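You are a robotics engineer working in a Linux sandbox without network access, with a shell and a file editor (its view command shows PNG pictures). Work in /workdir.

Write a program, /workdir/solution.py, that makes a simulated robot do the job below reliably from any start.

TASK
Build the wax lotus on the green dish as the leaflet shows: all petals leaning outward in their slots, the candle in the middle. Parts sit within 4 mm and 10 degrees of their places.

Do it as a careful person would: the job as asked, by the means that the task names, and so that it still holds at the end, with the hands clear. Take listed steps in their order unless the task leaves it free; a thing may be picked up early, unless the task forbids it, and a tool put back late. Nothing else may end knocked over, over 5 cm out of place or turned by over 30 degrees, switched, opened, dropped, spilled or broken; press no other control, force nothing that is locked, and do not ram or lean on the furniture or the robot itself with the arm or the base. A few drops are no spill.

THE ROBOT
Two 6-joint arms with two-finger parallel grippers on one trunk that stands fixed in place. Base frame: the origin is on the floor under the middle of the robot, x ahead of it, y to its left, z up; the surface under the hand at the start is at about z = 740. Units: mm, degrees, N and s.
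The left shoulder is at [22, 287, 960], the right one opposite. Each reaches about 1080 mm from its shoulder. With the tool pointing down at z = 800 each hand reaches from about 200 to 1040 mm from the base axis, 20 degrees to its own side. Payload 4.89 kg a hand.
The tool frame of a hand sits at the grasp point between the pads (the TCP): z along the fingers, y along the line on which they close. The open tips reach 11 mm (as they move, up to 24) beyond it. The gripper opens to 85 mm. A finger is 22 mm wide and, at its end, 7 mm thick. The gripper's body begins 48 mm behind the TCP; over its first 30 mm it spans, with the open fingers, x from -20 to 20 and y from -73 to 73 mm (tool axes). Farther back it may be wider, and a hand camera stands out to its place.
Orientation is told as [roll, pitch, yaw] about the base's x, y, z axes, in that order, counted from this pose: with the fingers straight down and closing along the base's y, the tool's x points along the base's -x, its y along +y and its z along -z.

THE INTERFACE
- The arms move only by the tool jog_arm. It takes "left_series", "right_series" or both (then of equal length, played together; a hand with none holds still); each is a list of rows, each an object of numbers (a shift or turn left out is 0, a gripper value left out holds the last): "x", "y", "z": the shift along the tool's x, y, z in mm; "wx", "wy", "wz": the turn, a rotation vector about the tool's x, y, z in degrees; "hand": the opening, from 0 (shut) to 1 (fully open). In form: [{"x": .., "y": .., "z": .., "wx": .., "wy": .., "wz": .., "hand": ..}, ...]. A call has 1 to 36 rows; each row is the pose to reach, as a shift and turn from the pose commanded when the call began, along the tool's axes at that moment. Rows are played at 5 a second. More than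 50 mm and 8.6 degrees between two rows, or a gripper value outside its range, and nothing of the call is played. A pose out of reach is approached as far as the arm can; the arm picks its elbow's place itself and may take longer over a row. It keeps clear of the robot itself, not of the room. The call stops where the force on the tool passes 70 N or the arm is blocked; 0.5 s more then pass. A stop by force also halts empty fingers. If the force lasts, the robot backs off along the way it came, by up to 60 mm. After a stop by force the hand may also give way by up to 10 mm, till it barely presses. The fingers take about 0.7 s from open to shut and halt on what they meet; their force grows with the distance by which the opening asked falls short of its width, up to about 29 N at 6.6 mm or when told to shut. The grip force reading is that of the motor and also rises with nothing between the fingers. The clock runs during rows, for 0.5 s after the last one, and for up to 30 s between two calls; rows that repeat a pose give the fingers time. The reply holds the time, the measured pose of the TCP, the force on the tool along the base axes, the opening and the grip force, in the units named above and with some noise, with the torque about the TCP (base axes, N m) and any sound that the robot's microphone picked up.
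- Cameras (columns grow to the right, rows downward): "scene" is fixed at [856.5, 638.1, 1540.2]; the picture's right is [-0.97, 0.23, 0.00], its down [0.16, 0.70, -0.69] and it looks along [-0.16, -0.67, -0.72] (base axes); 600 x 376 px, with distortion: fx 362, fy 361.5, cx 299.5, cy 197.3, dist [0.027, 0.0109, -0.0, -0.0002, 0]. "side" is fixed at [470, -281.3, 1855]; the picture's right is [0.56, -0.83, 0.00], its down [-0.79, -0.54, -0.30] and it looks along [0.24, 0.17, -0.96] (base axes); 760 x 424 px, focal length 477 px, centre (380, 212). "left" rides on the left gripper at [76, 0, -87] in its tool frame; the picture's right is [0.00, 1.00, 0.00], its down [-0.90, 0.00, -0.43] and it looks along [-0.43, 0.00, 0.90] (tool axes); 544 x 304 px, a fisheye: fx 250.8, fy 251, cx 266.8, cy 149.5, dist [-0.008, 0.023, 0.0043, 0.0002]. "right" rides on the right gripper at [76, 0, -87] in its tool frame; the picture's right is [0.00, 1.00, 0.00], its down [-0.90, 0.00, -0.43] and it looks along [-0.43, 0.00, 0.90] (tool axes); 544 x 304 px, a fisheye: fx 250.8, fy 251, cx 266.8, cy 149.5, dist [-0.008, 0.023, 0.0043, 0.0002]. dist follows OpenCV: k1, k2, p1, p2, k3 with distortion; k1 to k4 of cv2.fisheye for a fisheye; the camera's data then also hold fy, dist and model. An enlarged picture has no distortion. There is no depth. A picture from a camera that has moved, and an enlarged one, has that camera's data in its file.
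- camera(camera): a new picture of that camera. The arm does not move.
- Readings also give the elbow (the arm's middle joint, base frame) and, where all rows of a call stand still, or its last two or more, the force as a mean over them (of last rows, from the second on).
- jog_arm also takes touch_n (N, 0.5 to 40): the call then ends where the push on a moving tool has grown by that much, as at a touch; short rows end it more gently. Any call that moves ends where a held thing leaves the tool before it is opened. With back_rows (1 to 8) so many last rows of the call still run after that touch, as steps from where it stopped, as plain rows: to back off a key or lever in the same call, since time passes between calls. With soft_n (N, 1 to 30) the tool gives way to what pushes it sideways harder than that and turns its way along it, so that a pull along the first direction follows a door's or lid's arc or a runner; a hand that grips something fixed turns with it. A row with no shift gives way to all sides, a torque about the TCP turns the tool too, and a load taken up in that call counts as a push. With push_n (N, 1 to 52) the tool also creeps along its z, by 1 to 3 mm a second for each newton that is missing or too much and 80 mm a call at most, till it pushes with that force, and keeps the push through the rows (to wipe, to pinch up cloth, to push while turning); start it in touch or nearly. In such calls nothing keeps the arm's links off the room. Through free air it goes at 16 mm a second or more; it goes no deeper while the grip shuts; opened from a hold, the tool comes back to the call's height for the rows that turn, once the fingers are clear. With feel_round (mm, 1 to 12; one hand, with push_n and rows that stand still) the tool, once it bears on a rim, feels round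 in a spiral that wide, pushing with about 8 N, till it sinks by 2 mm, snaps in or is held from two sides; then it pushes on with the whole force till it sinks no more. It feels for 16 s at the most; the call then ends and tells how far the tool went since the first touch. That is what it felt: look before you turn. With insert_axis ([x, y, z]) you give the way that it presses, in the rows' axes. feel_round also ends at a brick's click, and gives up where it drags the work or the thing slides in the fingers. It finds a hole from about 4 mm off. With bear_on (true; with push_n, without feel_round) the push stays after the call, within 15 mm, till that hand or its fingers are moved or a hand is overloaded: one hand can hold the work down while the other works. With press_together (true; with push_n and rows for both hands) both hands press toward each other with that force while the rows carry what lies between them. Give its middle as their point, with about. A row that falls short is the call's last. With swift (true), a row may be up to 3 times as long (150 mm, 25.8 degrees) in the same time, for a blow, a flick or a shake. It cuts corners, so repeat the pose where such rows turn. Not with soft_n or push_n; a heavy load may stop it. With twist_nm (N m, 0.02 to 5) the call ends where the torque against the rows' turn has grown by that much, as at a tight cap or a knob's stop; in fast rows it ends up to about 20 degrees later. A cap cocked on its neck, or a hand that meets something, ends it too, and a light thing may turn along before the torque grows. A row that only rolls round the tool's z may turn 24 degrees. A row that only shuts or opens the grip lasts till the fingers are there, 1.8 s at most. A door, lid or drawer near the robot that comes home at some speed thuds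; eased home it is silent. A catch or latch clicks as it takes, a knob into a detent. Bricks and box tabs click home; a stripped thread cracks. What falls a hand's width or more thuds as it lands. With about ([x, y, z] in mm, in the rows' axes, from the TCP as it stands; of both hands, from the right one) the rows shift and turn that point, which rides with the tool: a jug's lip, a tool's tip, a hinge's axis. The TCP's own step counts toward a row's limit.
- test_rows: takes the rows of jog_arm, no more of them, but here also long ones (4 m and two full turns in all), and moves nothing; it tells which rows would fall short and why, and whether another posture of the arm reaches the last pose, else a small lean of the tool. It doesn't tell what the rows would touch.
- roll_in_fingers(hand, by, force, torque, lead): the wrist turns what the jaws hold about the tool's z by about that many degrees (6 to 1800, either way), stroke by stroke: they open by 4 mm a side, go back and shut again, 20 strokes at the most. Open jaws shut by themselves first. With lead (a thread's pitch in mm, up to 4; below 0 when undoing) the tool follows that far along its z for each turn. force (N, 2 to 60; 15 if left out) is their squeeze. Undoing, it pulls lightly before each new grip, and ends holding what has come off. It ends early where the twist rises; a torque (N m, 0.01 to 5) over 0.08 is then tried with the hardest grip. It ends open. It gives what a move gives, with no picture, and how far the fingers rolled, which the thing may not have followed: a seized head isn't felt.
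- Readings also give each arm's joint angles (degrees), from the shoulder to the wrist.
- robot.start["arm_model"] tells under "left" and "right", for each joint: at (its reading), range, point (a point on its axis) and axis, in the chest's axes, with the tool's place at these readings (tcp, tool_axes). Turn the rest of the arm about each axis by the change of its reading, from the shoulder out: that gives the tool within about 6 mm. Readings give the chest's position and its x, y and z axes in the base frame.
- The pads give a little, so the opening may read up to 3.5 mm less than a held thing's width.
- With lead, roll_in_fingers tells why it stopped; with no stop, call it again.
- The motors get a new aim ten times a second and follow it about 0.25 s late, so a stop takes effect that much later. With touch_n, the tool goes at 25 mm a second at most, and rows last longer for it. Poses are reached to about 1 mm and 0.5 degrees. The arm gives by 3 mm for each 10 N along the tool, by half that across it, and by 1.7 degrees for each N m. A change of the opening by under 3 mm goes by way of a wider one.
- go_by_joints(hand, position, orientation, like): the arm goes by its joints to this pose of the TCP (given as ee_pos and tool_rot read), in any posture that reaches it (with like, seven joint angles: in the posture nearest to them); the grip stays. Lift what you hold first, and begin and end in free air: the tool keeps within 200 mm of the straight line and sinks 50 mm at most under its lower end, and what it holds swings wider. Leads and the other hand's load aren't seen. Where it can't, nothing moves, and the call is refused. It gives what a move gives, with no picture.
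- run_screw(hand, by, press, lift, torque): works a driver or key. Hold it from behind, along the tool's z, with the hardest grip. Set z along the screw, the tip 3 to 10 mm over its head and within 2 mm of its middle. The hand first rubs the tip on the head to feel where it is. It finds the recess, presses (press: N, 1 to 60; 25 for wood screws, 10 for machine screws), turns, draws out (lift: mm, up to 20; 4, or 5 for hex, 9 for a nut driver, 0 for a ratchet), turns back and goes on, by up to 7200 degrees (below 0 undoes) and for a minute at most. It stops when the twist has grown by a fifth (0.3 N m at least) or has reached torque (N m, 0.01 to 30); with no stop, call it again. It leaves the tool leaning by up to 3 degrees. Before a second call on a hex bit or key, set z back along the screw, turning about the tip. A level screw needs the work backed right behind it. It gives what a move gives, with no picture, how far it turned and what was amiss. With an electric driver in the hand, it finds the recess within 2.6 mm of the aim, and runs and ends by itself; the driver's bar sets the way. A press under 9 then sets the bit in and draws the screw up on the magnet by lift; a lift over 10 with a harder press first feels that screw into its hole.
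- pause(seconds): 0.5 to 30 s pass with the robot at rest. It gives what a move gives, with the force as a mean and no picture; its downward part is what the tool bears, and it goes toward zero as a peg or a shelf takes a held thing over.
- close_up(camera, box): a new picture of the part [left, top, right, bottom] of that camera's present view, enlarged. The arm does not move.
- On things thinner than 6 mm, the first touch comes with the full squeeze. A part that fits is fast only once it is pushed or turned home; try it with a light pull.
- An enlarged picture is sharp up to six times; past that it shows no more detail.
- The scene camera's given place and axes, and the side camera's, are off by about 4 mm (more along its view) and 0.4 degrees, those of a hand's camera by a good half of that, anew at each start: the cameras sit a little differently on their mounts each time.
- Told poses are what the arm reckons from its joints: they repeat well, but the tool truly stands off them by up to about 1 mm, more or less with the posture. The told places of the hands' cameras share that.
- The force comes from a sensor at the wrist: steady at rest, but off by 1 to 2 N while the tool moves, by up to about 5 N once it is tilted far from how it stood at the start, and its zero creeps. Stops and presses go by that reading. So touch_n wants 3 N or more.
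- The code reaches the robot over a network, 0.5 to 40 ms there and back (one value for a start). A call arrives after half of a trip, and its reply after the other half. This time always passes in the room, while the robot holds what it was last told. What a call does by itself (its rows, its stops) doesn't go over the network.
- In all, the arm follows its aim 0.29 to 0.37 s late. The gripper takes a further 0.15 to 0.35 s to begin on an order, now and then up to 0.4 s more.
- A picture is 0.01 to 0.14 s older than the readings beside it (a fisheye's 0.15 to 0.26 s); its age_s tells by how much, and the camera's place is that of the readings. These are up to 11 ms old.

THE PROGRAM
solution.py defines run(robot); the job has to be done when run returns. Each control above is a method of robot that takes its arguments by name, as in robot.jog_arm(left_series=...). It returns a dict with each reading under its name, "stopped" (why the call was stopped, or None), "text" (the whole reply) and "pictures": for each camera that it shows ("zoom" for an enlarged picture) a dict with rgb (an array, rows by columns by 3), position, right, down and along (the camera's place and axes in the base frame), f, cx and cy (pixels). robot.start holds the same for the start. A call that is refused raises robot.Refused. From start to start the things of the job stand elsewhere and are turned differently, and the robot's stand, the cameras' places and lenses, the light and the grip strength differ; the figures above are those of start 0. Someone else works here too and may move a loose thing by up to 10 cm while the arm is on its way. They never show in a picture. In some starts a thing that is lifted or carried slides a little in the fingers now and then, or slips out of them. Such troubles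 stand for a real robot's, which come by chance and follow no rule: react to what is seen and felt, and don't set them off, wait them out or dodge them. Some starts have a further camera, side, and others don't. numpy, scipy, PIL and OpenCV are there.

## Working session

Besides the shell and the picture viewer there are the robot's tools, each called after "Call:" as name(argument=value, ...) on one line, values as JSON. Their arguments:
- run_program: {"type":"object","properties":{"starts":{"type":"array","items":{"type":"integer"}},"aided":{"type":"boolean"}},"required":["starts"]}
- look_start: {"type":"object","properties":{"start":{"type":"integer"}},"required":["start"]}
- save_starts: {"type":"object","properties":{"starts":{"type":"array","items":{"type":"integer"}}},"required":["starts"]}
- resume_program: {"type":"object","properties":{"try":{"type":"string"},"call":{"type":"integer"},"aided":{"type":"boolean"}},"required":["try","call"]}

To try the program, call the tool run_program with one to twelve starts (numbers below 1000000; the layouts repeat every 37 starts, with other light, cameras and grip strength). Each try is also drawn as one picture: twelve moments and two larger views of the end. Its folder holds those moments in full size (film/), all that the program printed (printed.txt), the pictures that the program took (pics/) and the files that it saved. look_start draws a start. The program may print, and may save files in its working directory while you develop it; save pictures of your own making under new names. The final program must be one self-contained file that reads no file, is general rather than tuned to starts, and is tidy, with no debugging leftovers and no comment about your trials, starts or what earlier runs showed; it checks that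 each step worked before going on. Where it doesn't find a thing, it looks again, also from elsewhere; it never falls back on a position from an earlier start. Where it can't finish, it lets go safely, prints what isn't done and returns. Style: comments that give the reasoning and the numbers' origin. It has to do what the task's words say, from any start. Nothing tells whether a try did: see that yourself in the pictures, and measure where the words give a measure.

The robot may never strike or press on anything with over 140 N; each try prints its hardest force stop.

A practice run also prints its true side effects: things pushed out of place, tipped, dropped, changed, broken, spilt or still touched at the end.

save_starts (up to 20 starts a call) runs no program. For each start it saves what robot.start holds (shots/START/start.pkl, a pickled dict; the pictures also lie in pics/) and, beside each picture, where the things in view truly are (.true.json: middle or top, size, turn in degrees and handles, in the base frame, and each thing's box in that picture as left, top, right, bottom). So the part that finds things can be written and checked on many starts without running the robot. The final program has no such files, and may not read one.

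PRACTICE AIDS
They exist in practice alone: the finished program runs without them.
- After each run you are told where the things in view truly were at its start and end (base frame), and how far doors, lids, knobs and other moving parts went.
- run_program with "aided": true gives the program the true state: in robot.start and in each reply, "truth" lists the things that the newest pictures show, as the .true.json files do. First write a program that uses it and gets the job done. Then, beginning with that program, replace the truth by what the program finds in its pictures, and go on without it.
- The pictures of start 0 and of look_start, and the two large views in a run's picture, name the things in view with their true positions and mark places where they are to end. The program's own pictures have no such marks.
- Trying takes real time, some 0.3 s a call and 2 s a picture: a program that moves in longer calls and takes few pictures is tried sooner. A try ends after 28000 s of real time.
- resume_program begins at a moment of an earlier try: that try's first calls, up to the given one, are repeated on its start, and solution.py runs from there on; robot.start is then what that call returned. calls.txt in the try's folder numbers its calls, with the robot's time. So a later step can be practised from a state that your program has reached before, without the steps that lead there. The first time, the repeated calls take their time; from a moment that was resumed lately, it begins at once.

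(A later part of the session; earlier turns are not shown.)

Call:
run_program(starts=[0,1,3,9,14,16,17,19], aided=true)

```text
start 0: the program ran to its end; ended at 1980 s after 879 calls; force stops 0; side effects: none; picture: runs/016_start0/film.png
truly, at the start (base frame, mm): large red petal middle [700.0, 175.0, 777.0], turned -90.0 degrees; large red petal middle [501.0, 49.0, 742.0], turned -85.0 degrees; large red petal middle [594.0, 17.0, 742.0], turned 68.0 degrees; large red petal middle [764.0, 331.0, 742.0], turned 116.0 degrees; large red petal middle [819.0, 77.0, 748.0], turned 28.0 degrees; large red petal middle [1039.0, 269.0, 742.0], turned -84.0 degrees; large red petal middle [910.0, 220.0, 748.0], turned 107.0 degrees; large red petal middle [674.0, 266.0, 748.0], turned -121.0 degrees; medium pink petal middle [1028.0, -411.0, 742.0], turned -136.0 degrees; medium pink petal middle [617.0, -505.0, 742.0], turned 83.0 degrees; medium pink petal middle [831.0, -540.0, 742.0], turned 52.0 degrees; medium pink petal middle [587.0, -114.0, 742.0], turned 144.0 degrees; medium pink petal middle [550.0, -317.0, 742.0], turned 98.0 degrees; medium pink petal middle [705.0, -484.0, 742.0], turned 29.0 degrees; small white petal middle [637.0, -238.0, 743.0], turned 122.0 degrees; small white petal middle [794.0, -295.0, 749.0], turned 69.0 degrees
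truly, at the end (base frame, mm): large red petal middle [718.0, -173.0, 779.0], turned 157.0 degrees; large red petal middle [783.0, -173.0, 779.0], turned -158.0 degrees; large red petal middle [672.0, -63.0, 779.0], turned 67.0 degrees; large red petal middle [672.0, -127.0, 779.0], turned 112.0 degrees; large red petal middle [783.0, -17.0, 779.0], turned -23.0 degrees; large red petal middle [829.0, -128.0, 779.0], turned -113.0 degrees; large red petal middle [718.0, -17.0, 779.0], turned 22.0 degrees; large red petal middle [829.0, -63.0, 779.0], turned -68.0 degrees; medium pink petal middle [751.0, -36.0, 795.0], turned 0.0 degrees; medium pink petal middle [700.0, -124.0, 795.0], turned 120.0 degrees; medium pink petal middle [801.0, -124.0, 795.0], turned -120.0 degrees; medium pink petal middle [801.0, -66.0, 795.0], turned -60.0 degrees; medium pink petal middle [700.0, -66.0, 795.0], turned 60.0 degrees; medium pink petal middle [751.0, -154.0, 795.0], turned 180.0 degrees; small white petal middle [761.0, -65.0, 803.0], turned -18.0 degrees; small white petal middle [725.0, -114.0, 803.0], turned 126.0 degrees
found {'red': 8, 'pink': 6, 'white': 5, 'candle': 1}
laying a white part down elsewhere
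laying a white part down elsewhere
trouble: the grasp on the red part failed
laying a red part down elsewhere
pushing a red part into the open
pushing a red part into the open
laying a red part down elsewhere
laying a red part down elsewhere
trouble: the red part has left the fingers
laying a red part down elsewhere
trouble: the red part has left the fingers
laying a red part down elsewhere
trouble: the white part has left the fingers
the lotus is built
built 20 real 3137 cpu 537

start 1: the program ran to its end; ended at 4065 s after 1848 calls; force stops 0; side effects: none; picture: runs/016_start1/film.png
truly, at the start (base frame, mm): large red petal middle [646.0, 272.0, 748.0], turned -14.0 degrees; large red petal middle [761.0, 369.0, 742.0], turned 164.0 degrees; large red petal middle [795.0, 300.0, 777.0], turned -90.0 degrees; large red petal middle [789.0, 97.0, 748.0], turned 28.0 degrees; large red petal middle [568.0, -13.0, 742.0], turned 68.0 degrees; large red petal middle [868.0, 346.0, 754.0], turned 168.0 degrees; large red petal middle [944.0, 249.0, 742.0], turned -82.0 degrees; large red petal middle [681.0, 120.0, 750.0], turned -71.0 degrees; medium pink petal middle [593.0, -401.0, 742.0], turned -168.0 degrees; medium pink petal middle [692.0, -302.0, 755.0], turned 18.0 degrees; medium pink petal middle [790.0, -503.0, 742.0], turned -174.0 degrees; medium pink petal middle [628.0, -186.0, 748.0], turned -126.0 degrees; medium pink petal middle [446.0, -196.0, 742.0], turned 80.0 degrees; medium pink petal middle [916.0, -444.0, 742.0], turned -20.0 degrees; small white petal middle [872.0, -252.0, 761.0], turned -25.0 degrees; small white petal middle [849.0, -361.0, 753.0], turned -93.0 degrees
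truly, at the end (base frame, mm): large red petal middle [672.0, -77.0, 779.0], turned 112.0 degrees; large red petal middle [783.0, 33.0, 779.0], turned -23.0 degrees; large red petal middle [783.0, -124.0, 779.0], turned -158.0 degrees; large red petal middle [829.0, -12.0, 779.0], turned -68.0 degrees; large red petal middle [718.0, 33.0, 779.0], turned 22.0 degrees; large red petal middle [829.0, -77.0, 779.0], turned -113.0 degrees; large red petal middle [718.0, -124.0, 779.0], turned 157.0 degrees; large red petal middle [672.0, -13.0, 779.0], turned 67.0 degrees; medium pink petal middle [750.0, 13.0, 795.0], turned 0.0 degrees; medium pink petal middle [700.0, -74.0, 795.0], turned 120.0 degrees; medium pink petal middle [801.0, -74.0, 795.0], turned -120.0 degrees; medium pink petal middle [801.0, -16.0, 795.0], turned -60.0 degrees; medium pink petal middle [751.0, -104.0, 795.0], turned 180.0 degrees; medium pink petal middle [700.0, -16.0, 795.0], turned 60.0 degrees; small white petal middle [725.0, -26.0, 803.0], turned 54.0 degrees; small white petal middle [761.0, -15.0, 803.0], turned -18.0 degrees
found {'red': 8, 'pink': 6, 'white': 5, 'candle': 1}
laying a white part down elsewhere
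laying a red part down elsewhere
laying a red part down elsewhere
laying a pink part down elsewhere
laying a pink part down elsewhere
laying a pink part down elsewhere
laying a pink part down elsewhere
laying a pink part down elsewhere
laying a pink part down elsewhere
laying a pink part down elsewhere
laying a pink part down elsewhere
laying a pink part down elsewhere
laying a pink part down elsewhere
laying a pink part down elsewhere
laying a pink part down elsewhere
laying a pink part down elsewhere
laying a pink part down elsewhere
laying a pink part down elsewhere
laying a pink part down elsewhere
laying a pink part down elsewhere
laying a pink part down elsewhere
laying a pink part down elsewhere
laying a pink part down elsewhere
laying a pink part down elsewhere
laying a pink part down elsewhere
laying a pink part down elsewhere
laying a pink part down elsewhere
laying a pink part down elsewhere
laying a pink part down elsewhere
laying a pink part down elsewhere
laying a pink part down elsewhere
laying a pink part down elsewhere
laying a pink part down elsewhere
laying a pink part down elsewhere
laying a pink part down elsewhere
laying a pink part down elsewhere
laying a pink part down elsewhere
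laying a pink part down elsewhere
laying a pink part down elsewhere
laying a pink part down elsewhere
laying a pink part down elsewhere
laying a pink part down elsewhere
laying a pink part down elsewhere
laying a pink part down elsewhere
laying a pink part down elsewhere
laying a pink part down elsewhere
laying a pink part down elsewhere
laying a pink part down elsewhere
laying a pink part down elsewhere
laying a pink part down elsewhere
trouble: the pink part has left the fingers
laying a pink part down elsewhere
laying a pink part down elsewhere
laying a pink part down elsewhere
trouble: the pink part has left the fingers
trouble: no slot within reach for the white part
trouble: no slot within reach for the white part
pushing a white part into the open
pushing a white part into the open
laying a white part down elsewhere
the lotus is built
built 20 real 5666 cpu 853

start 3: the program ran to its end; ended at 2189 s after 1052 calls; force stops 0; side effects: none; picture: runs/016_start3/film.png
truly, at the start (base frame, mm): large red petal middle [700.0, 225.0, 777.0], turned -90.0 degrees; large red petal middle [748.0, 421.0, 742.0], turned -42.0 degrees; large red petal middle [603.0, 120.0, 742.0], turned -5.0 degrees; large red petal middle [535.0, -19.0, 742.0], turned 142.0 degrees; large red petal middle [886.0, 36.0, 742.0], turned 18.0 degrees; large red petal middle [930.0, 390.0, 742.0], turned -172.0 degrees; large red petal middle [890.0, 225.0, 777.0], turned -90.0 degrees; large red petal middle [800.0, 114.0, 748.0], turned -62.0 degrees; medium pink petal middle [767.0, -369.0, 754.0], turned -100.0 degrees; medium pink petal middle [621.0, -310.0, 748.0], turned -48.0 degrees; medium pink petal middle [600.0, -142.0, 742.0], turned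 164.0 degrees; medium pink petal middle [465.0, -133.0, 742.0], turned 58.0 degrees; medium pink petal middle [773.0, -165.0, 742.0], turned 6.0 degrees; medium pink petal middle [852.0, -465.0, 742.0], turned 13.0 degrees; small white petal middle [636.0, -89.0, 743.0], turned 179.0 degrees; small white petal middle [911.0, -187.0, 743.0], turned 1.0 degrees
truly, at the end (base frame, mm): large red petal middle [672.0, -78.0, 779.0], turned 112.0 degrees; large red petal middle [672.0, -13.0, 779.0], turned 67.0 degrees; large red petal middle [783.0, -124.0, 779.0], turned -158.0 degrees; large red petal middle [718.0, -123.0, 779.0], turned 157.0 degrees; large red petal middle [829.0, -12.0, 779.0], turned -68.0 degrees; large red petal middle [829.0, -78.0, 779.0], turned -113.0 degrees; large red petal middle [783.0, 33.0, 779.0], turned -23.0 degrees; large red petal middle [718.0, 33.0, 779.0], turned 22.0 degrees; medium pink petal middle [700.0, -74.0, 795.0], turned 120.0 degrees; medium pink petal middle [700.0, -16.0, 795.0], turned 60.0 degrees; medium pink petal middle [801.0, -16.0, 795.0], turned -60.0 degrees; medium pink petal middle [751.0, -104.0, 795.0], turned 180.0 degrees; medium pink petal middle [801.0, -74.0, 795.0], turned -120.0 degrees; medium pink petal middle [750.0, 13.0, 795.0], turned 0.0 degrees; small white petal middle [725.0, -64.0, 803.0], turned 126.0 degrees; small white petal middle [783.0, -45.0, 803.0], turned -90.0 degrees
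found {'red': 8, 'pink': 6, 'white': 5, 'candle': 1}
laying a pink part down elsewhere
laying a white part down elsewhere
laying a white part down elsewhere
trouble: no slot within reach for the white part
trouble: the white part is not seen in the hand
trouble: no slot within reach for the white part
trouble: no slot within reach for the white part
trouble: no slot within reach for the white part
trouble: no slot within reach for the white part
found {'red': 0, 'pink': 0, 'white': 2, 'candle': 1}
trouble: no slot within reach for the white part
the lotus is built
built 20 real 3252 cpu 276

start 9: the program did not end by itself; ended at 1585 s after 718 calls; force stops 0; side effects: none; picture: runs/016_start9/film.png
truly, at the start (base frame, mm): large red petal middle [664.0, 93.0, 742.0], turned -132.0 degrees; large red petal middle [478.0, 231.0, 742.0], turned 51.0 degrees; large red petal middle [476.0, 14.0, 742.0], turned 34.0 degrees; large red petal middle [615.0, 360.0, 742.0], turned 71.0 degrees; large red petal middle [745.0, 150.0, 777.0], turned -90.0 degrees; large red petal middle [775.0, 417.0, 742.0], turned 18.0 degrees; large red petal middle [950.0, 274.0, 742.0], turned -56.0 degrees; large red petal middle [817.0, 113.0, 751.0], turned 52.0 degrees; medium pink petal middle [632.0, -480.0, 742.0], turned 51.0 degrees; medium pink petal middle [809.0, -515.0, 742.0], turned -159.0 degrees; medium pink petal middle [660.0, -366.0, 755.0], turned -179.0 degrees; medium pink petal middle [901.0, -330.0, 742.0], turned -8.0 degrees; medium pink petal middle [799.0, 22.0, 742.0], turned 73.0 degrees; medium pink petal middle [714.0, -251.0, 756.0], turned -153.0 degrees; small white petal middle [566.0, -226.0, 743.0], turned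 -161.0 degrees; small white petal middle [856.0, -247.0, 745.0], turned 0.0 degrees
truly, at the end (base frame, mm): large red petal middle [779.0, -12.0, 779.0], turned -68.0 degrees; large red petal middle [733.0, -123.0, 779.0], turned -158.0 degrees; large red petal middle [668.0, -123.0, 779.0], turned 157.0 degrees; large red petal middle [779.0, -77.0, 779.0], turned -113.0 degrees; large red petal middle [668.0, 33.0, 779.0], turned 22.0 degrees; large red petal middle [733.0, 33.0, 779.0], turned -23.0 degrees; large red petal middle [622.0, -78.0, 779.0], turned 112.0 degrees; large red petal middle [622.0, -12.0, 779.0], turned 67.0 degrees; medium pink petal middle [751.0, -75.0, 795.0], turned -120.0 degrees; medium pink petal middle [650.0, -16.0, 795.0], turned 60.0 degrees; medium pink petal middle [650.0, -74.0, 795.0], turned 120.0 degrees; medium pink petal middle [700.0, 13.0, 795.0], turned 0.0 degrees; medium pink petal middle [751.0, -16.0, 795.0], turned -60.0 degrees; medium pink petal middle [700.0, -104.0, 795.0], turned 180.0 degrees; small white petal middle [733.0, -45.0, 803.0], turned -90.0 degrees; small white petal middle [674.0, -26.0, 803.0], turned 54.0 degrees
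found {'red': 8, 'pink': 6, 'white': 5, 'candle': 1}
laying a pink part down elsewhere
laying a candle part down elsewhere
laying a white part down elsewhere
laying a white part down elsewhere
laying a red part down elsewhere
laying a red part down elsewhere
laying a pink part down elsewhere
trouble: no slot within reach for the white part

start 14: the program ran to its end; ended at 2285 s after 940 calls; force stops 0; side effects: none; picture: runs/016_start14/film.png
truly, at the start (base frame, mm): large red petal middle [787.0, 257.0, 750.0], turned 76.0 degrees; large red petal middle [787.0, 45.0, 742.0], turned 29.0 degrees; large red petal middle [639.0, 439.0, 742.0], turned 68.0 degrees; large red petal middle [866.0, 404.0, 742.0], turned 5.0 degrees; large red petal middle [505.0, 66.0, 742.0], turned -68.0 degrees; large red petal middle [472.0, 156.0, 742.0], turned -70.0 degrees; large red petal middle [770.0, 157.0, 754.0], turned 4.0 degrees; large red petal middle [774.0, 398.0, 742.0], turned 103.0 degrees; medium pink petal middle [518.0, -21.0, 742.0], turned 13.0 degrees; medium pink petal middle [565.0, -274.0, 756.0], turned 48.0 degrees; medium pink petal middle [494.0, -416.0, 742.0], turned -147.0 degrees; medium pink petal middle [692.0, -316.0, 742.0], turned 5.0 degrees; medium pink petal middle [669.0, -261.0, 751.0], turned 117.0 degrees; medium pink petal middle [418.0, -83.0, 742.0], turned 153.0 degrees; small white petal middle [464.0, -225.0, 743.0], turned 48.0 degrees; small white petal middle [783.0, -384.0, 743.0], turned 82.0 degrees
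truly, at the end (base frame, mm): large red petal middle [572.0, 38.0, 779.0], turned 67.0 degrees; large red petal middle [729.0, 38.0, 779.0], turned -68.0 degrees; large red petal middle [683.0, 83.0, 779.0], turned -23.0 degrees; large red petal middle [729.0, -28.0, 779.0], turned -113.0 degrees; large red petal middle [618.0, 83.0, 779.0], turned 22.0 degrees; large red petal middle [683.0, -74.0, 779.0], turned -158.0 degrees; large red petal middle [572.0, -27.0, 779.0], turned 112.0 degrees; large red petal middle [618.0, -74.0, 779.0], turned 157.0 degrees; medium pink petal middle [701.0, -24.0, 795.0], turned -120.0 degrees; medium pink petal middle [650.0, -54.0, 795.0], turned 180.0 degrees; medium pink petal middle [600.0, 34.0, 795.0], turned 60.0 degrees; medium pink petal middle [651.0, 63.0, 795.0], turned 0.0 degrees; medium pink petal middle [600.0, -24.0, 795.0], turned 120.0 degrees; medium pink petal middle [701.0, 34.0, 795.0], turned -60.0 degrees; small white petal middle [661.0, 35.0, 803.0], turned -18.0 degrees; small white petal middle [623.0, -12.0, 804.0], turned 126.0 degrees
found {'red': 8, 'pink': 6, 'white': 5, 'candle': 1}
laying a pink part down elsewhere
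laying a red part down elsewhere
laying a pink part down elsewhere
trouble: no slot within reach for the white part
a white part is not in its place
pushing a white part into the open
trouble: the white part is out of reach
pushing a white part into the open
trouble: the white part is out of reach
pushing a white part into the open
trouble: the white part is out of reach
a white part is not in its place
found {'red': 0, 'pink': 0, 'white': 1, 'candle': 1}
pushing a white part into the open
trouble: the white part is out of reach
pushing a white part into the open
trouble: the white part is out of reach
pushing a white part into the open
trouble: the white part is out of reach
found {'red': 0, 'pink': 0, 'white': 1, 'candle': 1}
pushing a white part into the open
trouble: the white part is out of reach
pushing a white part into the open
trouble: the white part is out of reach
pushing a white part into the open
trouble: the white part is out of reach
found {'red': 0, 'pink': 0, 'white': 1, 'candle': 1}
pushing a white part into the open
trouble: the white part is out of reach
pushing a white part into the open
trouble: the white part is out of reach
not done (too many steps have failed); parts missing from the dish: {'red': 0, 'pink': 0, 'white': 2, 'candle': 1}
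built 17 real 4534 cpu 1516

start 16: the program ran to its end; ended at 3703 s after 1820 calls; force stops 0; side effects: none; picture: runs/016_start16/film.png
truly, at the start (base frame, mm): large red petal middle [714.0, 347.0, 754.0], turned 176.0 degrees; large red petal middle [539.0, 107.0, 754.0], turned 25.0 degrees; large red petal middle [630.0, 366.0, 742.0], turned 163.0 degrees; large red petal middle [427.0, 59.0, 742.0], turned 20.0 degrees; large red petal middle [640.0, 95.0, 742.0], turned -129.0 degrees; large red petal middle [560.0, 341.0, 743.0], turned -94.0 degrees; large red petal middle [911.0, 279.0, 742.0], turned -66.0 degrees; large red petal middle [722.0, 100.0, 748.0], turned -10.0 degrees; medium pink petal middle [553.0, -480.0, 742.0], turned 59.0 degrees; medium pink petal middle [831.0, -310.0, 742.0], turned -25.0 degrees; medium pink petal middle [386.0, -14.0, 742.0], turned 24.0 degrees; medium pink petal middle [781.0, -421.0, 742.0], turned 111.0 degrees; medium pink petal middle [601.0, -330.0, 748.0], turned 97.0 degrees; medium pink petal middle [397.0, -366.0, 742.0], turned 85.0 degrees; small white petal middle [751.0, -303.0, 743.0], turned -170.0 degrees; small white petal middle [681.0, -279.0, 755.0], turned 90.0 degrees
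truly, at the end (base frame, mm): large red petal middle [568.0, -123.0, 779.0], turned 157.0 degrees; large red petal middle [522.0, -78.0, 779.0], turned 112.0 degrees; large red petal middle [679.0, -77.0, 779.0], turned -113.0 degrees; large red petal middle [522.0, -12.0, 779.0], turned 67.0 degrees; large red petal middle [633.0, 33.0, 779.0], turned -23.0 degrees; large red petal middle [679.0, -13.0, 779.0], turned -68.0 degrees; large red petal middle [568.0, 33.0, 779.0], turned 22.0 degrees; large red petal middle [633.0, -123.0, 779.0], turned -158.0 degrees; medium pink petal middle [550.0, -75.0, 795.0], turned 120.0 degrees; medium pink petal middle [651.0, -16.0, 795.0], turned -60.0 degrees; medium pink petal middle [600.0, -104.0, 795.0], turned 180.0 degrees; medium pink petal middle [550.0, -15.0, 795.0], turned 60.0 degrees; medium pink petal middle [651.0, -74.0, 795.0], turned -120.0 degrees; medium pink petal middle [600.0, 14.0, 795.0], turned 0.0 degrees; small white petal middle [578.0, -22.0, 799.0], turned 54.0 degrees; small white petal middle [633.0, -45.0, 803.0], turned -90.0 degrees
found {'red': 8, 'pink': 6, 'white': 5, 'candle': 1}
laying a pink part down elsewhere
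laying a pink part down elsewhere
laying a pink part down elsewhere
laying a pink part down elsewhere
laying a pink part down elsewhere
laying a pink part down elsewhere
laying a pink part down elsewhere
laying a pink part down elsewhere
laying a pink part down elsewhere
laying a pink part down elsewhere
laying a pink part down elsewhere
laying a pink part down elsewhere
laying a pink part down elsewhere
laying a pink part down elsewhere
laying a pink part down elsewhere
laying a pink part down elsewhere
laying a pink part down elsewhere
laying a pink part down elsewhere
laying a pink part down elsewhere
laying a pink part down elsewhere
laying a pink part down elsewhere
laying a pink part down elsewhere
laying a pink part down elsewhere
laying a pink part down elsewhere
laying a pink part down elsewhere
laying a pink part down elsewhere
laying a pink part down elsewhere
laying a pink part down elsewhere
laying a pink part down elsewhere
laying a pink part down elsewhere
laying a pink part down elsewhere
laying a pink part down elsewhere
laying a pink part down elsewhere
laying a pink part down elsewhere
laying a pink part down elsewhere
laying a pink part down elsewhere
laying a pink part down elsewhere
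laying a pink part down elsewhere
laying a pink part down elsewhere
laying a pink part down elsewhere
laying a pink part down elsewhere
laying a pink part down elsewhere
trouble: the pink part has left the fingers
laying a pink part down elsewhere
a white part is not in its place
laying a white part down elsewhere
a white part is not in its place
a pink part is not in its place
found {'red': 0, 'pink': 0, 'white': 0, 'candle': 1}
found {'red': 0, 'pink': 0, 'white': 0, 'candle': 1}
found {'red': 0, 'pink': 0, 'white': 0, 'candle': 1}
found {'red': 0, 'pink': 0, 'white': 0, 'candle': 1}
found {'red': 0, 'pink': 0, 'white': 0, 'candle': 1}
found {'red': 0, 'pink': 0, 'white': 0, 'candle': 1}
found {'red': 0, 'pink': 0, 'white': 0, 'candle': 1}
not done (a pink part is nowhere to be found); parts missing from the dish: {'red': 0, 'pink': 1, 'white': 2, 'candle': 1}
built 16 real 5206 cpu 708

start 17: the program ran to its end; ended at 2017 s after 784 calls; force stops 0; side effects: none; picture: runs/016_start17/film.png
truly, at the start (base frame, mm): large red petal middle [809.0, 493.0, 742.0], turned -51.0 degrees; large red petal middle [713.0, 148.0, 777.0], turned -94.0 degrees; large red petal middle [962.0, 452.0, 742.0], turned -109.0 degrees; large red petal middle [608.0, 249.0, 742.0], turned -175.0 degrees; large red petal middle [755.0, 332.0, 748.0], turned 114.0 degrees; large red petal middle [887.0, 244.0, 749.0], turned 78.0 degrees; large red petal middle [973.0, 356.0, 742.0], turned 119.0 degrees; large red petal middle [573.0, 90.0, 742.0], turned -176.0 degrees; medium pink petal middle [727.0, -108.0, 744.0], turned 25.0 degrees; medium pink petal middle [564.0, -269.0, 742.0], turned 40.0 degrees; medium pink petal middle [567.0, -164.0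, 742.0], turned -100.0 degrees; medium pink petal middle [627.0, -113.0, 742.0], turned -170.0 degrees; medium pink petal middle [799.0, -353.0, 744.0], turned -180.0 degrees; medium pink petal middle [878.0, -369.0, 748.0], turned 3.0 degrees; small white petal middle [924.0, 35.0, 743.0], turned -133.0 degrees; small white petal middle [860.0, -121.0, 753.0], turned -114.0 degrees
truly, at the end (base frame, mm): large red petal middle [672.0, -28.0, 779.0], turned 112.0 degrees; large red petal middle [829.0, 37.0, 779.0], turned -68.0 degrees; large red petal middle [829.0, -28.0, 779.0], turned -113.0 degrees; large red petal middle [718.0, -73.0, 779.0], turned 157.0 degrees; large red petal middle [783.0, -73.0, 779.0], turned -158.0 degrees; large red petal middle [672.0, 38.0, 779.0], turned 67.0 degrees; large red petal middle [783.0, 83.0, 779.0], turned -23.0 degrees; large red petal middle [718.0, 83.0, 779.0], turned 22.0 degrees; medium pink petal middle [751.0, 63.0, 795.0], turned 0.0 degrees; medium pink petal middle [801.0, 34.0, 795.0], turned -60.0 degrees; medium pink petal middle [700.0, -24.0, 795.0], turned 120.0 degrees; medium pink petal middle [801.0, -24.0, 795.0], turned -120.0 degrees; medium pink petal middle [750.0, -54.0, 795.0], turned 180.0 degrees; medium pink petal middle [700.0, 34.0, 795.0], turned 60.0 degrees; small white petal middle [924.0, 35.0, 743.0], turned -133.0 degrees; small white petal middle [783.0, 5.0, 803.0], turned -90.0 degrees
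found {'red': 8, 'pink': 6, 'white': 5, 'candle': 1}
laying a pink part down elsewhere
laying a white part down elsewhere
pushing a red part into the open
laying a red part down elsewhere
laying a pink part down elsewhere
a white part is not in its place
pushing a white part into the open
trouble: the white part is out of reach
pushing a white part into the open
trouble: the white part is out of reach
pushing a white part into the open
trouble: the white part is out of reach
found {'red': 0, 'pink': 0, 'white': 3, 'candle': 1}
pushing a white part into the open
trouble: the white part is out of reach
pushing a white part into the open
trouble: the white part is out of reach
pushing a white part into the open
trouble: the white part is out of reach
found {'red': 0, 'pink': 0, 'white': 3, 'candle': 1}
pushing a white part into the open
trouble: the white part is out of reach
pushing a white part into the open
trouble: the white part is out of reach
pushing a white part into the open
trouble: the white part is out of reach
found {'red': 0, 'pink': 0, 'white': 3, 'candle': 1}
pushing a white part into the open
trouble: the white part is out of reach
pushing a white part into the open
trouble: the white part is out of reach
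not done (too many steps have failed); parts missing from the dish: {'red': 0, 'pink': 0, 'white': 3, 'candle': 1}
built 16 real 3658 cpu 1070

start 19: the program ran to its end; ended at 2677 s after 1253 calls; force stops 0; side effects: none; picture: runs/016_start19/film.png
truly, at the start (base frame, mm): large red petal middle [700.0, 225.0, 777.0], turned -90.0 degrees; large red petal middle [670.0, 305.0, 748.0], turned -107.0 degrees; large red petal middle [795.0, 300.0, 777.0], turned -90.0 degrees; large red petal middle [791.0, 78.0, 742.0], turned -167.0 degrees; large red petal middle [637.0, 152.0, 749.0], turned -62.0 degrees; large red petal middle [942.0, 384.0, 742.0], turned -92.0 degrees; large red petal middle [890.0, 185.0, 748.0], turned 114.0 degrees; large red petal middle [896.0, 4.0, 742.0], turned -162.0 degrees; medium pink petal middle [629.0, 9.0, 742.0], turned -46.0 degrees; medium pink petal middle [641.0, -172.0, 742.0], turned 72.0 degrees; medium pink petal middle [677.0, -428.0, 750.0], turned 126.0 degrees; medium pink petal middle [1018.0, -259.0, 742.0], turned -33.0 degrees; medium pink petal middle [554.0, -310.0, 742.0], turned 159.0 degrees; medium pink petal middle [820.0, -502.0, 742.0], turned -69.0 degrees; small white petal middle [782.0, -369.0, 750.0], turned 108.0 degrees; small white petal middle [921.0, -183.0, 743.0], turned -95.0 degrees
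truly, at the end (base frame, mm): large red petal middle [783.0, -123.0, 779.0], turned -158.0 degrees; large red petal middle [829.0, -78.0, 779.0], turned -113.0 degrees; large red petal middle [672.0, -77.0, 779.0], turned 112.0 degrees; large red petal middle [829.0, -13.0, 779.0], turned -68.0 degrees; large red petal middle [718.0, -124.0, 779.0], turned 157.0 degrees; large red petal middle [672.0, -13.0, 779.0], turned 67.0 degrees; large red petal middle [783.0, 33.0, 779.0], turned -23.0 degrees; large red petal middle [718.0, 33.0, 779.0], turned 22.0 degrees; medium pink petal middle [750.0, -104.0, 795.0], turned 180.0 degrees; medium pink petal middle [801.0, -16.0, 795.0], turned -60.0 degrees; medium pink petal middle [750.0, 13.0, 795.0], turned 0.0 degrees; medium pink petal middle [700.0, -74.0, 795.0], turned 120.0 degrees; medium pink petal middle [700.0, -16.0, 795.0], turned 60.0 degrees; medium pink petal middle [801.0, -75.0, 795.0], turned -120.0 degrees; small white petal middle [783.0, -45.0, 803.0], turned -90.0 degrees; small white petal middle [927.0, -133.0, 743.0], turned -78.0 degrees
found {'red': 8, 'pink': 6, 'white': 5, 'candle': 1}
laying a pink part down elsewhere
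laying a red part down elsewhere
trouble: the grasp on the red part failed
laying a pink part down elsewhere
pushing a pink part into the open
pushing a pink part into the open
trouble: the pink part is out of reach
pushing a white part into the open
laying a white part down elsewhere
trouble: no slot within reach for the white part
trouble: no slot within reach for the white part
trouble: no slot within reach for the white part
found {'red': 0, 'pink': 0, 'white': 2, 'candle': 1}
trouble: no slot within reach for the white part
trouble: no slot within reach for the white part
trouble: no slot within reach for the white part
found {'red': 0, 'pink': 0, 'white': 2, 'candle': 1}
trouble: no slot within reach for the white part
trouble: no slot within reach for the white part
trouble: no slot within reach for the white part
found {'red': 0, 'pink': 0, 'white': 2, 'candle': 1}
trouble: no slot within reach for the white part
trouble: no slot within reach for the white part
not done (too many steps have failed); parts missing from the dish: {'red': 0, 'pink': 0, 'white': 2, 'candle': 1}
built 17 real 3969 cpu 480
```

```bash
cd /workdir; tail -n 5 runs/016_start9/log.txt | cut -c1-200; tail -n 3 runs/016_start9/printed.txt; tail -n 3 runs/016_start9/calls.txt | cut -c1-200; python tmp/ep.py 016_start0 all
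```

```text
  1564  2385 c708 seated white q 0.75 views [216, 217, 218] moved [-0.4  0.7 -0. ] [ 0.8  0.5 -0.3] up [-0.1 -0.7 10. ] low 29.36
  1564  2385 c708 seated white q 0.90 views [216, 217, 218] moved [-0.1  1.2 -0.1] [ 1.  -0.2  0. ] up [ 0.  -0.7 10. ] low 29.20
  1564  2385 c708 seated red q 0.90 views [216, 217, 218] moved [ 0.9 -0.5  0.3] [-0.  -0.8 -0. ] up [ 0.1 -0.9 10. ] low 13.72
  1564  2385 c708 seated pink q 0.95 views [216, 217, 218] moved [0.5 0.3 0.3] [ 0.5 -0.2  0.3] up [ 0.  -0.8 10. ] low 21.72
  1575  2399 c714 searched [ 474.6 -129.4  755. ] {'red': 0, 'pink': 0, 'white': 3, 'candle': 1}
laying a red part down elsewhere
laying a pink part down elsewhere
trouble: no slot within reach for the white part
716 1582.7 s close_up
717 1584.5 s jog_arm
718 1584.5 s close_up
c11 found {'red': 8, 'pink': 6, 'white': 5, 'candle': 1}
c47 layi Fw.86v22 (730,-184,754) L edges 0.33 t12/70 [edges 0 w32] H.51v24(6mm 11deg) put1 srch8651
c68 layi Fw.94v28 (631,-145,744) L edges 0.05 t0/80 T0.2 [edges 0 w32] H.65v30 put2 srch8651 Fr.91v34 (820,76,758) R edges 2.27 t24/12 [edges 1 w50] H.89v36 S1:0.08 fl351/436 H.94v37 H.92v38 d12.9 H.90v39 in(0.5,2.6,-14.0) seat.93v40 OK1
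c118 Fr.92v41 (592,18,752) R edges 0.74 t22/20 [edges 0 w50] H.83v43 S3:0.30 fl213/257 H.92v44 H.86v45 d12.6 H.85v46 in(-0.4,0.7,-12.2) seat.93v47 OK2
c141 Fr.97v48 (696,175,785) L edges 0.01 t3/0 [edges 1 w50] H.88v50 S5:0.00 fl318/470 H.94v51 H.92v52 d12.3 H.88v53 in(-0.1,0.2,-11.7) seat.96v54 OK3
c163 Fr.94v55 (503,50,752) L edges 1.48 t22/20 [edges 0 w50] H.93v57 S6:0.56 fl186/206 H.96v58 H.96v59 d12.2 H.92v60 in(-0.3,0.4,-11.9) seat.96v61 OK4
c185 Fr.98v62 (910,220,759) L edges 1.21 t12/20 [edges 1 w50] H.94v64 S2:0.60 fl118/180 H.91v65 H.95v66 d12.3 H.87v67 in(0.3,0.8,-12.3) seat.92v68 OK5
c208 Fr.93v69 (674,266,759) L edges 4.20 t14/21 [edges 5 w12] !the grasp on the red part failed
c220 srch3651 Fr.93v74 (763,330,752) L edges 1.48 t22/20 [edges 1 w50] H.94v76 S4:0.62 fl155/202 H.94v77 H.93v78 d12.5 H.88v79 in(0.4,0.3,-11.9) seat.94v80 OK6
c242 layi Fr.93v81 (1041,269,752) L edges 0.62 t27/70 [edges 1 w50] H.66v83 put4 srch2651 Fr.96v87 (909,385,752) L edges 3.63 t2/40 [edges 1 w50] H.93v89 S7:3.19 fl14/14 H.87v90 H.89v91 d11.7 H.91v92 in(0.3,1.3,-12.0) seat.94v93 OK7
c284 push Fr.91v94 push [669.1 257.1 758.1] [636.1 235.6 777.3] [29.5 51.1 0. ] pushed 44.21 [0.4 0.7 0.4] srch1651
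c298 push Fr.91v99 push [673.2 268.8 758.5] [620.9 287.3 764.6] [57. 0. 0.] T-0.2 pushed -0.40 [-1. 0.4 0.8] srch1651
c313 layi Fr.89v104 (722,267,757) L side 3.80 t42/59 [side 1 w4] H.85v106 put3 srch1651
c333 layi Fr.95v110 (785,398,753) L collar 2.56 t27/31 T-0.3 [collar 1 w15] H.87v112 put5 srch1651 Fr.94v116 (760,384,752) L edges 3.13 t22/20 [edges 1 w50] H.94v118 S0:2.14 !STOP stopped in row 11 (left hand): the held thing left the tool; !the red part has left the fingers
c373 fl714/1207 seat.88v119 seat.94v119 seat.93v119 seat.91v119 seat.95v119 seat.92v119 seat.95v119 srch1651
c380 layi Fr.93v125 (829,163,759) L collar 2.78 t7/130 [collar 1 w15] H.75v127 !STOP stopped in row 9 (left hand): the held thing left the tool;  !SOUND ['heard: thud'] !the red part has left the fingers
c399 srch1651
c399 layi Fr.97v131 (780,364,748) L collar 1.52 t4/150 [collar 0 w15] H.95v133 put3 srch1651 Fr.93v137 (761,384,748) L collar 7.83 t12/130 [collar 0 w15] H.91v139 M3.72 H.87v140 [edges 1 w50] H.91v143 S0:2.20 fl348/412 H.92v145 H.90v146 d12.5 H.82v147 in(0.0,-0.3,-11.4) seat.95v148 OK8
c461 Fp.98v149 (586,-115,748) R edges 1.72 t22/40 [edges 0 w44] H.81v151 S0:1.25 fl135/189 H.77v152 H.81v153 d11.1 H.69v154 in(0.1,1.3,-11.2) seat.94v155 OK9
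c483 Fp.97v156 (549,-317,748) R edges 2.19 t22/40 [edges 1 w44] H.87v158 S2:1.31 fl83/110 H.84v159 H.85v160 d11.9 H.85v161 in(-0.3,-0.1,-12.0) seat.93v162 OK10
c505 Fp.97v163 (704,-483,748) R edges 2.19 t22/40 [edges 1 w44] H.87v165 S4:3.23 fl69/110 H.77v166 H.85v167 d11.2 H.84v168 in(-0.4,-0.1,-11.2) seat.95v169 OK11
c527 Fp.96v170 (1029,-412,748) R edges 5.99 t19/80 T-0.2 [edges 0 w44] H.78v172 M1.97 H.86v173 [tip 1 w6] H.95v176 S1:1.26 fl166/305 H.91v178 H.78v179 d11.1 H.69v180 in(0.3,0.1,-10.8) seat.93v181 OK12
c566 Fp.96v182 (615,-505,748) R edges 4.20 t2/60 [edges 1 w44] H.79v184 M1.70 H.86v185 [tip 1 w6] H.93v188 S3:1.26 fl166/269 H.91v190 H.82v191 d11.5 H.79v192 in(-0.1,-0.4,-11.4) seat.86v193 OK13
c605 Fp.97v194 (830,-539,748) R edges 3.01 t32/30 T-0.1 [edges 0 w44] H.88v196 S5:1.33 fl130/190 H.80v197 H.73v198 d11.3 H.73v199 in(-0.5,1.2,-11.5) seat.93v200 OK14
c629 Fw.93v201 (637,-238,744) R collar 4.23 t0/80 T0.3 [collar 0 w15] H.74v203 M0.14 H.77v204 [edges 1 w32] H.66v207 S1:0.10 fl170/243 H.67v209 H.68v210 d13.4 H.69v211 in(0.0,0.6,-14.3) seat.75v212 OK15
c668 Fw.87v213 (795,-295,752) R edges 2.40 t36/30 [edges 0 w32] !STOP stopped in row 7 (right hand): the held thing left the tool; !the white part has left the fingers
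c681 srch0041 Fw.88v218 (785,-291,753) R collar 4.51 t6/70 [collar 1 w15] H.80v220 M0.35 H.73v221 [edges 1 w32] H.60v224 S3:0.36 fl117/215 H.63v226 H.69v227 d14.8 H.63v228 in(0.4,2.1,-15.3) seat.73v229 OK16
c723 Fw.91v230 (460,-182,744) R edges 3.97 t0/80 T0.2 [edges 0 w32] H.64v232 M1.54 H.66v233 [tip 0 w6] H.62v236 S2:0.09 fl102/207 H.30v238 H.55v239 d11.9 H.41v240 in(0.7,-0.1,-11.7) seat.70v241 OK17
c760 Fw.93v242 (523,206,744) L edges 3.97 t0/80 T0.2 [edges 1 w32] H.68v244 M1.60 H.63v245 [tip 1 w6] H.54v248 S0:0.11 fl102/178 H.47v250(6mm 15deg) S0:0.29 fl106/180 H.61v251(11mm 17deg) S0:0.17 fl109/170 H.45v252 H.56v253 d6.4 d6.5 d6.5 d6.6 d10.1 H.44v254 in(-2.6,-0.6,-9.8) seat.68v255 OK18
c812 Fw.94v256 (951,-456,744) R edges 4.22 t0/80 T0.2 [edges 0 w32] H.82v258 M1.42 H.66v259 [tip 1 w6] H.61v262 S4:0.82 fl51/161 H.38v264 H.37v265 d11.6 H.49v266 in(-0.1,0.1,-11.7) seat.68v267 OK19
c853 Fc.79v268 (866,-95,784) R top 0.00 t0/0 [top 0 w22] H.76v270 S0:0.00 fl51/96 H.53v271 H.76v272 d15.5 H.62v273 in(0.3,0.2,-15.4) seat.83v274 OK20
c878 fl89/235 seat.92v275 seat.97v275 seat.91v275 seat.96v275 seat.96v275 seat.97v275 seat.97v275 seat.96v275 seat.95v275 seat.95v275 seat.95v275 seat.94v275 seat.93v275 seat.74v275 seat.74v275 seat.76v275 seat.72v275 seat.88v275 seat.94v275 seat.76v275 the lotus is built
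```

```bash
cd /workdir && dmesg 2>/dev/null | tail -3; python tmp/ep.py 016_start1 | cut -c1-200 | awk 'NR<12 || NR>50'; echo; python tmp/ep.py 016_start16 | cut -c1-330 | awk 'NR<6 || NR>41'
```

```text
c47 layi Fw.92v22 (857,27,746) L edges 0.08 t3/80 [edges 1 w32] H.67v24 put1 srch8651 Fr.95v28 (789,97,759) R edges 0.52 t12/20 [edges 0 w50] H.89v30 S0:0.33 fl250/262 H.92v31 H.92v32 d12.6 H.90v33 in
c95 Fr.92v35 (567,-12,752) R edges 0.74 t22/20 [edges 1 w50] H.93v37 S2:0.30 fl228/280 H.78v38 H.88v39 d12.8 H.79v40 in(0.2,4.8,-14.8) H.90v41 d12.6 H.87v42 in(0.1,3.8,-14.5) seat.80v43 OK2
c217 Fr.96v72 (761,368,752) L edges 1.48 t22/20 [edges 1 w50] H.94v74 S1:0.90 fl188/225 H.94v75 H.93v76 d4.7 d12.9 H.87v77 in(0.1,0.8,-11.9) seat.96v78 OK7
c238 layi Fr.86v79 (683,113,756) L side 2.43 t10/67 [side 1 w3] H.81v81 put3 srch1651
c259 layi Fr.97v85 (495,8,752) L collar 2.40 t32/40 T-1.6 [collar 2 w15] H.77v87 put4 srch1651 Fr.91v91 (459,14,752) R edges 1.48 t22/20 [edges 0 w50] H.93v93 S3:0.58 fl174/215 H.93v94 H.93v95 d12.9 H
c462 layi Fp.97v148 (790,-505,748) R edges 0.25 t8/70 [edges 2 w43] H.82v150 put3 srch0151
c483 layi Fp.97v154 (582,-495,748) R edges 0.06 t8/70 [edges 1 w43] H.72v156 put3 srch0151
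c503 layi Fp.95v160 (581,-494,748) R edges 0.06 t8/70 [edges 1 w43] H.76v162 put3 srch0151
c523 layi Fp.97v166 (581,-494,748) R edges 0.05 t8/70 [edges 1 w43] H.78v168 put3 srch0151
c543 layi Fp.97v172 (581,-494,748) R edges 0.06 t8/70 [edges 1 w43] H.77v174 put3 srch0151
c563 layi Fp.95v178 (581,-494,748) R edges 0.06 t8/70 [edges 1 w43] H.75v180 put3 srch0151
c1366 layi Fp.95v418 (580,-495,748) R edges 0.06 t8/70 [edges 1 w43] H.78v420 put3 srch0151
c1386 layi Fp.96v424 (581,-495,748) R edges 0.06 t8/70 [edges 0 w43] !the pink part has left the fingers
c1402 layi Fp.95v429 (578,-491,748) R edges 0.06 t8/70 [edges 1 w42] H.78v431 put3 srch0151
c1422 layi Fp.96v435 (581,-495,748) R edges 0.06 t8/70 [edges 0 w43] H.77v437 put3 srch0151
c1442 layi Fp.95v441 (581,-494,748) R edges 0.06 t8/70 [edges 1 w43] !STOP stopped in row 7 (right hand): the held thing left the tool; !the pink part has left the fingers
c1563 Fw.83v477 (519,135,744) R collar 5.35 t2/80 [collar 0 w15] H.49v479 M0.75 H.52v480 [tip 1 w6] H.63v483 S1:0.08 fl133/199 H.54v485(70mm 80deg) !no slot within reach for the white part
c1590 put42 fl336/602 seat.93v486 seat.97v486 seat.95v486 seat.95v486 seat.95v486 seat.94v486 seat.95v486 seat.91v486 seat.94v486 seat.96v486 seat.95v486 seat.95v486 seat.92v486 seat.73v486 seat.96v48
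c1731 push Fw.74v533 push [ 898.1 -323.2 746.4] [ 869. -312.1 777. ] [ 55.1 -14.8 0. ] pushed 0.08 [ 0.6 -0.2 0.7] srch0011
c1746 push Fw.88v538 push [ 899.9 -322.3 744.3] [ 907.5 -273.8 768. ] [ 17.9 -66.6 0.  pushed 0.42 [0.7 0. 0.3] srch0011
c1760 layi Fw.89v543 (900,-330,744) R ends 4.97 t0/79 T-0.4 [ends 1 w68] H.83v545 put3 srch0011 Fw.90v549 (519,-255,744) R edges 3.97 t0/80 T0.2 [edges 0 w32] H.72v551 M1.45 H.74v552 [tip 1 w6] H.65v5

c403 layi Fp.92v133 (601,-330,754) R collar 3.86 t4/50 [collar 0 w15] H.68v135 put4 srch0151
c425 layi Fp.94v139 (461,-524,748) R edges 0.05 t2/60 [edges 0 w44] H.83v141 put3 srch0151
c445 layi Fp.94v145 (461,-525,748) R edges 0.09 t2/60 [edges 1 w44] H.82v147 put3 srch0151
c465 layi Fp.97v151 (461,-524,748) R edges 0.06 t2/60 [edges 1 w44] H.84v153 put3 srch0151
c485 layi Fp.97v157 (460,-524,748) R edges 0.04 t2/60 [edges 1 w44] H.84v159 put3 srch0151
c1225 layi Fp.96v379 (460,-524,748) R edges 0.04 t2/60 [edges 1 w44] H.83v381 !the pink part has left the fingers
c1245 layi Fp.96v385 (455,-511,749) R side 3.51 t37/87 [side 1 w4] H.92v387 put4 srch0151 Fp.98v391 (438,-517,748) R collar 6.70 t9/60 [collar 0 w15] H.94v393 M2.17 H.97v394 [edges 0 w44] H.90v397 S5:1.90 fl209/250 H.78v399 H.85v400 d12.8 H.86v401 in(-0.2,-0.0,-12.7) seat.97v402 OK14
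c1420 Fw.92v439 (645,-469,745) R collar 5.36 t3/80 [collar 0 w15] H.45v441 M0.81 H.64v442 M0.69 H.72v445 [tip 1 w6] H.69v448 S2:0.08 fl107/175 H.53v450(3mm 21deg) S2:4.18 fl98/164 H.67v451(8mm 21deg) S2:0.10 fl107/178 H.51v452 H.54v453 d9.3 H.51v454 in(-0.2,0.5,-8.9) seat.09v455 fl235/457 seat.94v456 seat.96v456 seat.94v456 seat
c1479 layi Fw.85v462 (751,-303,744) R ends 4.57 t0/79 T0.1 [ends 0 w68] H.73v464 put2 srch0011 Fw.87v468 (430,-524,744) R edges 3.97 t0/80 T0.2 [edges 1 w32] H.74v470 M1.55 H.68v471 [tip 1 w6] H.61v474 S2:0.07 fl91/190 H.54v476(24mm 24deg) S2:4.57 fl45/94 H.55v477 H.59v478 d13.0 H.44v479 in(-2.9,-0.3,-13.2) seat.31v480 fl240/453
```

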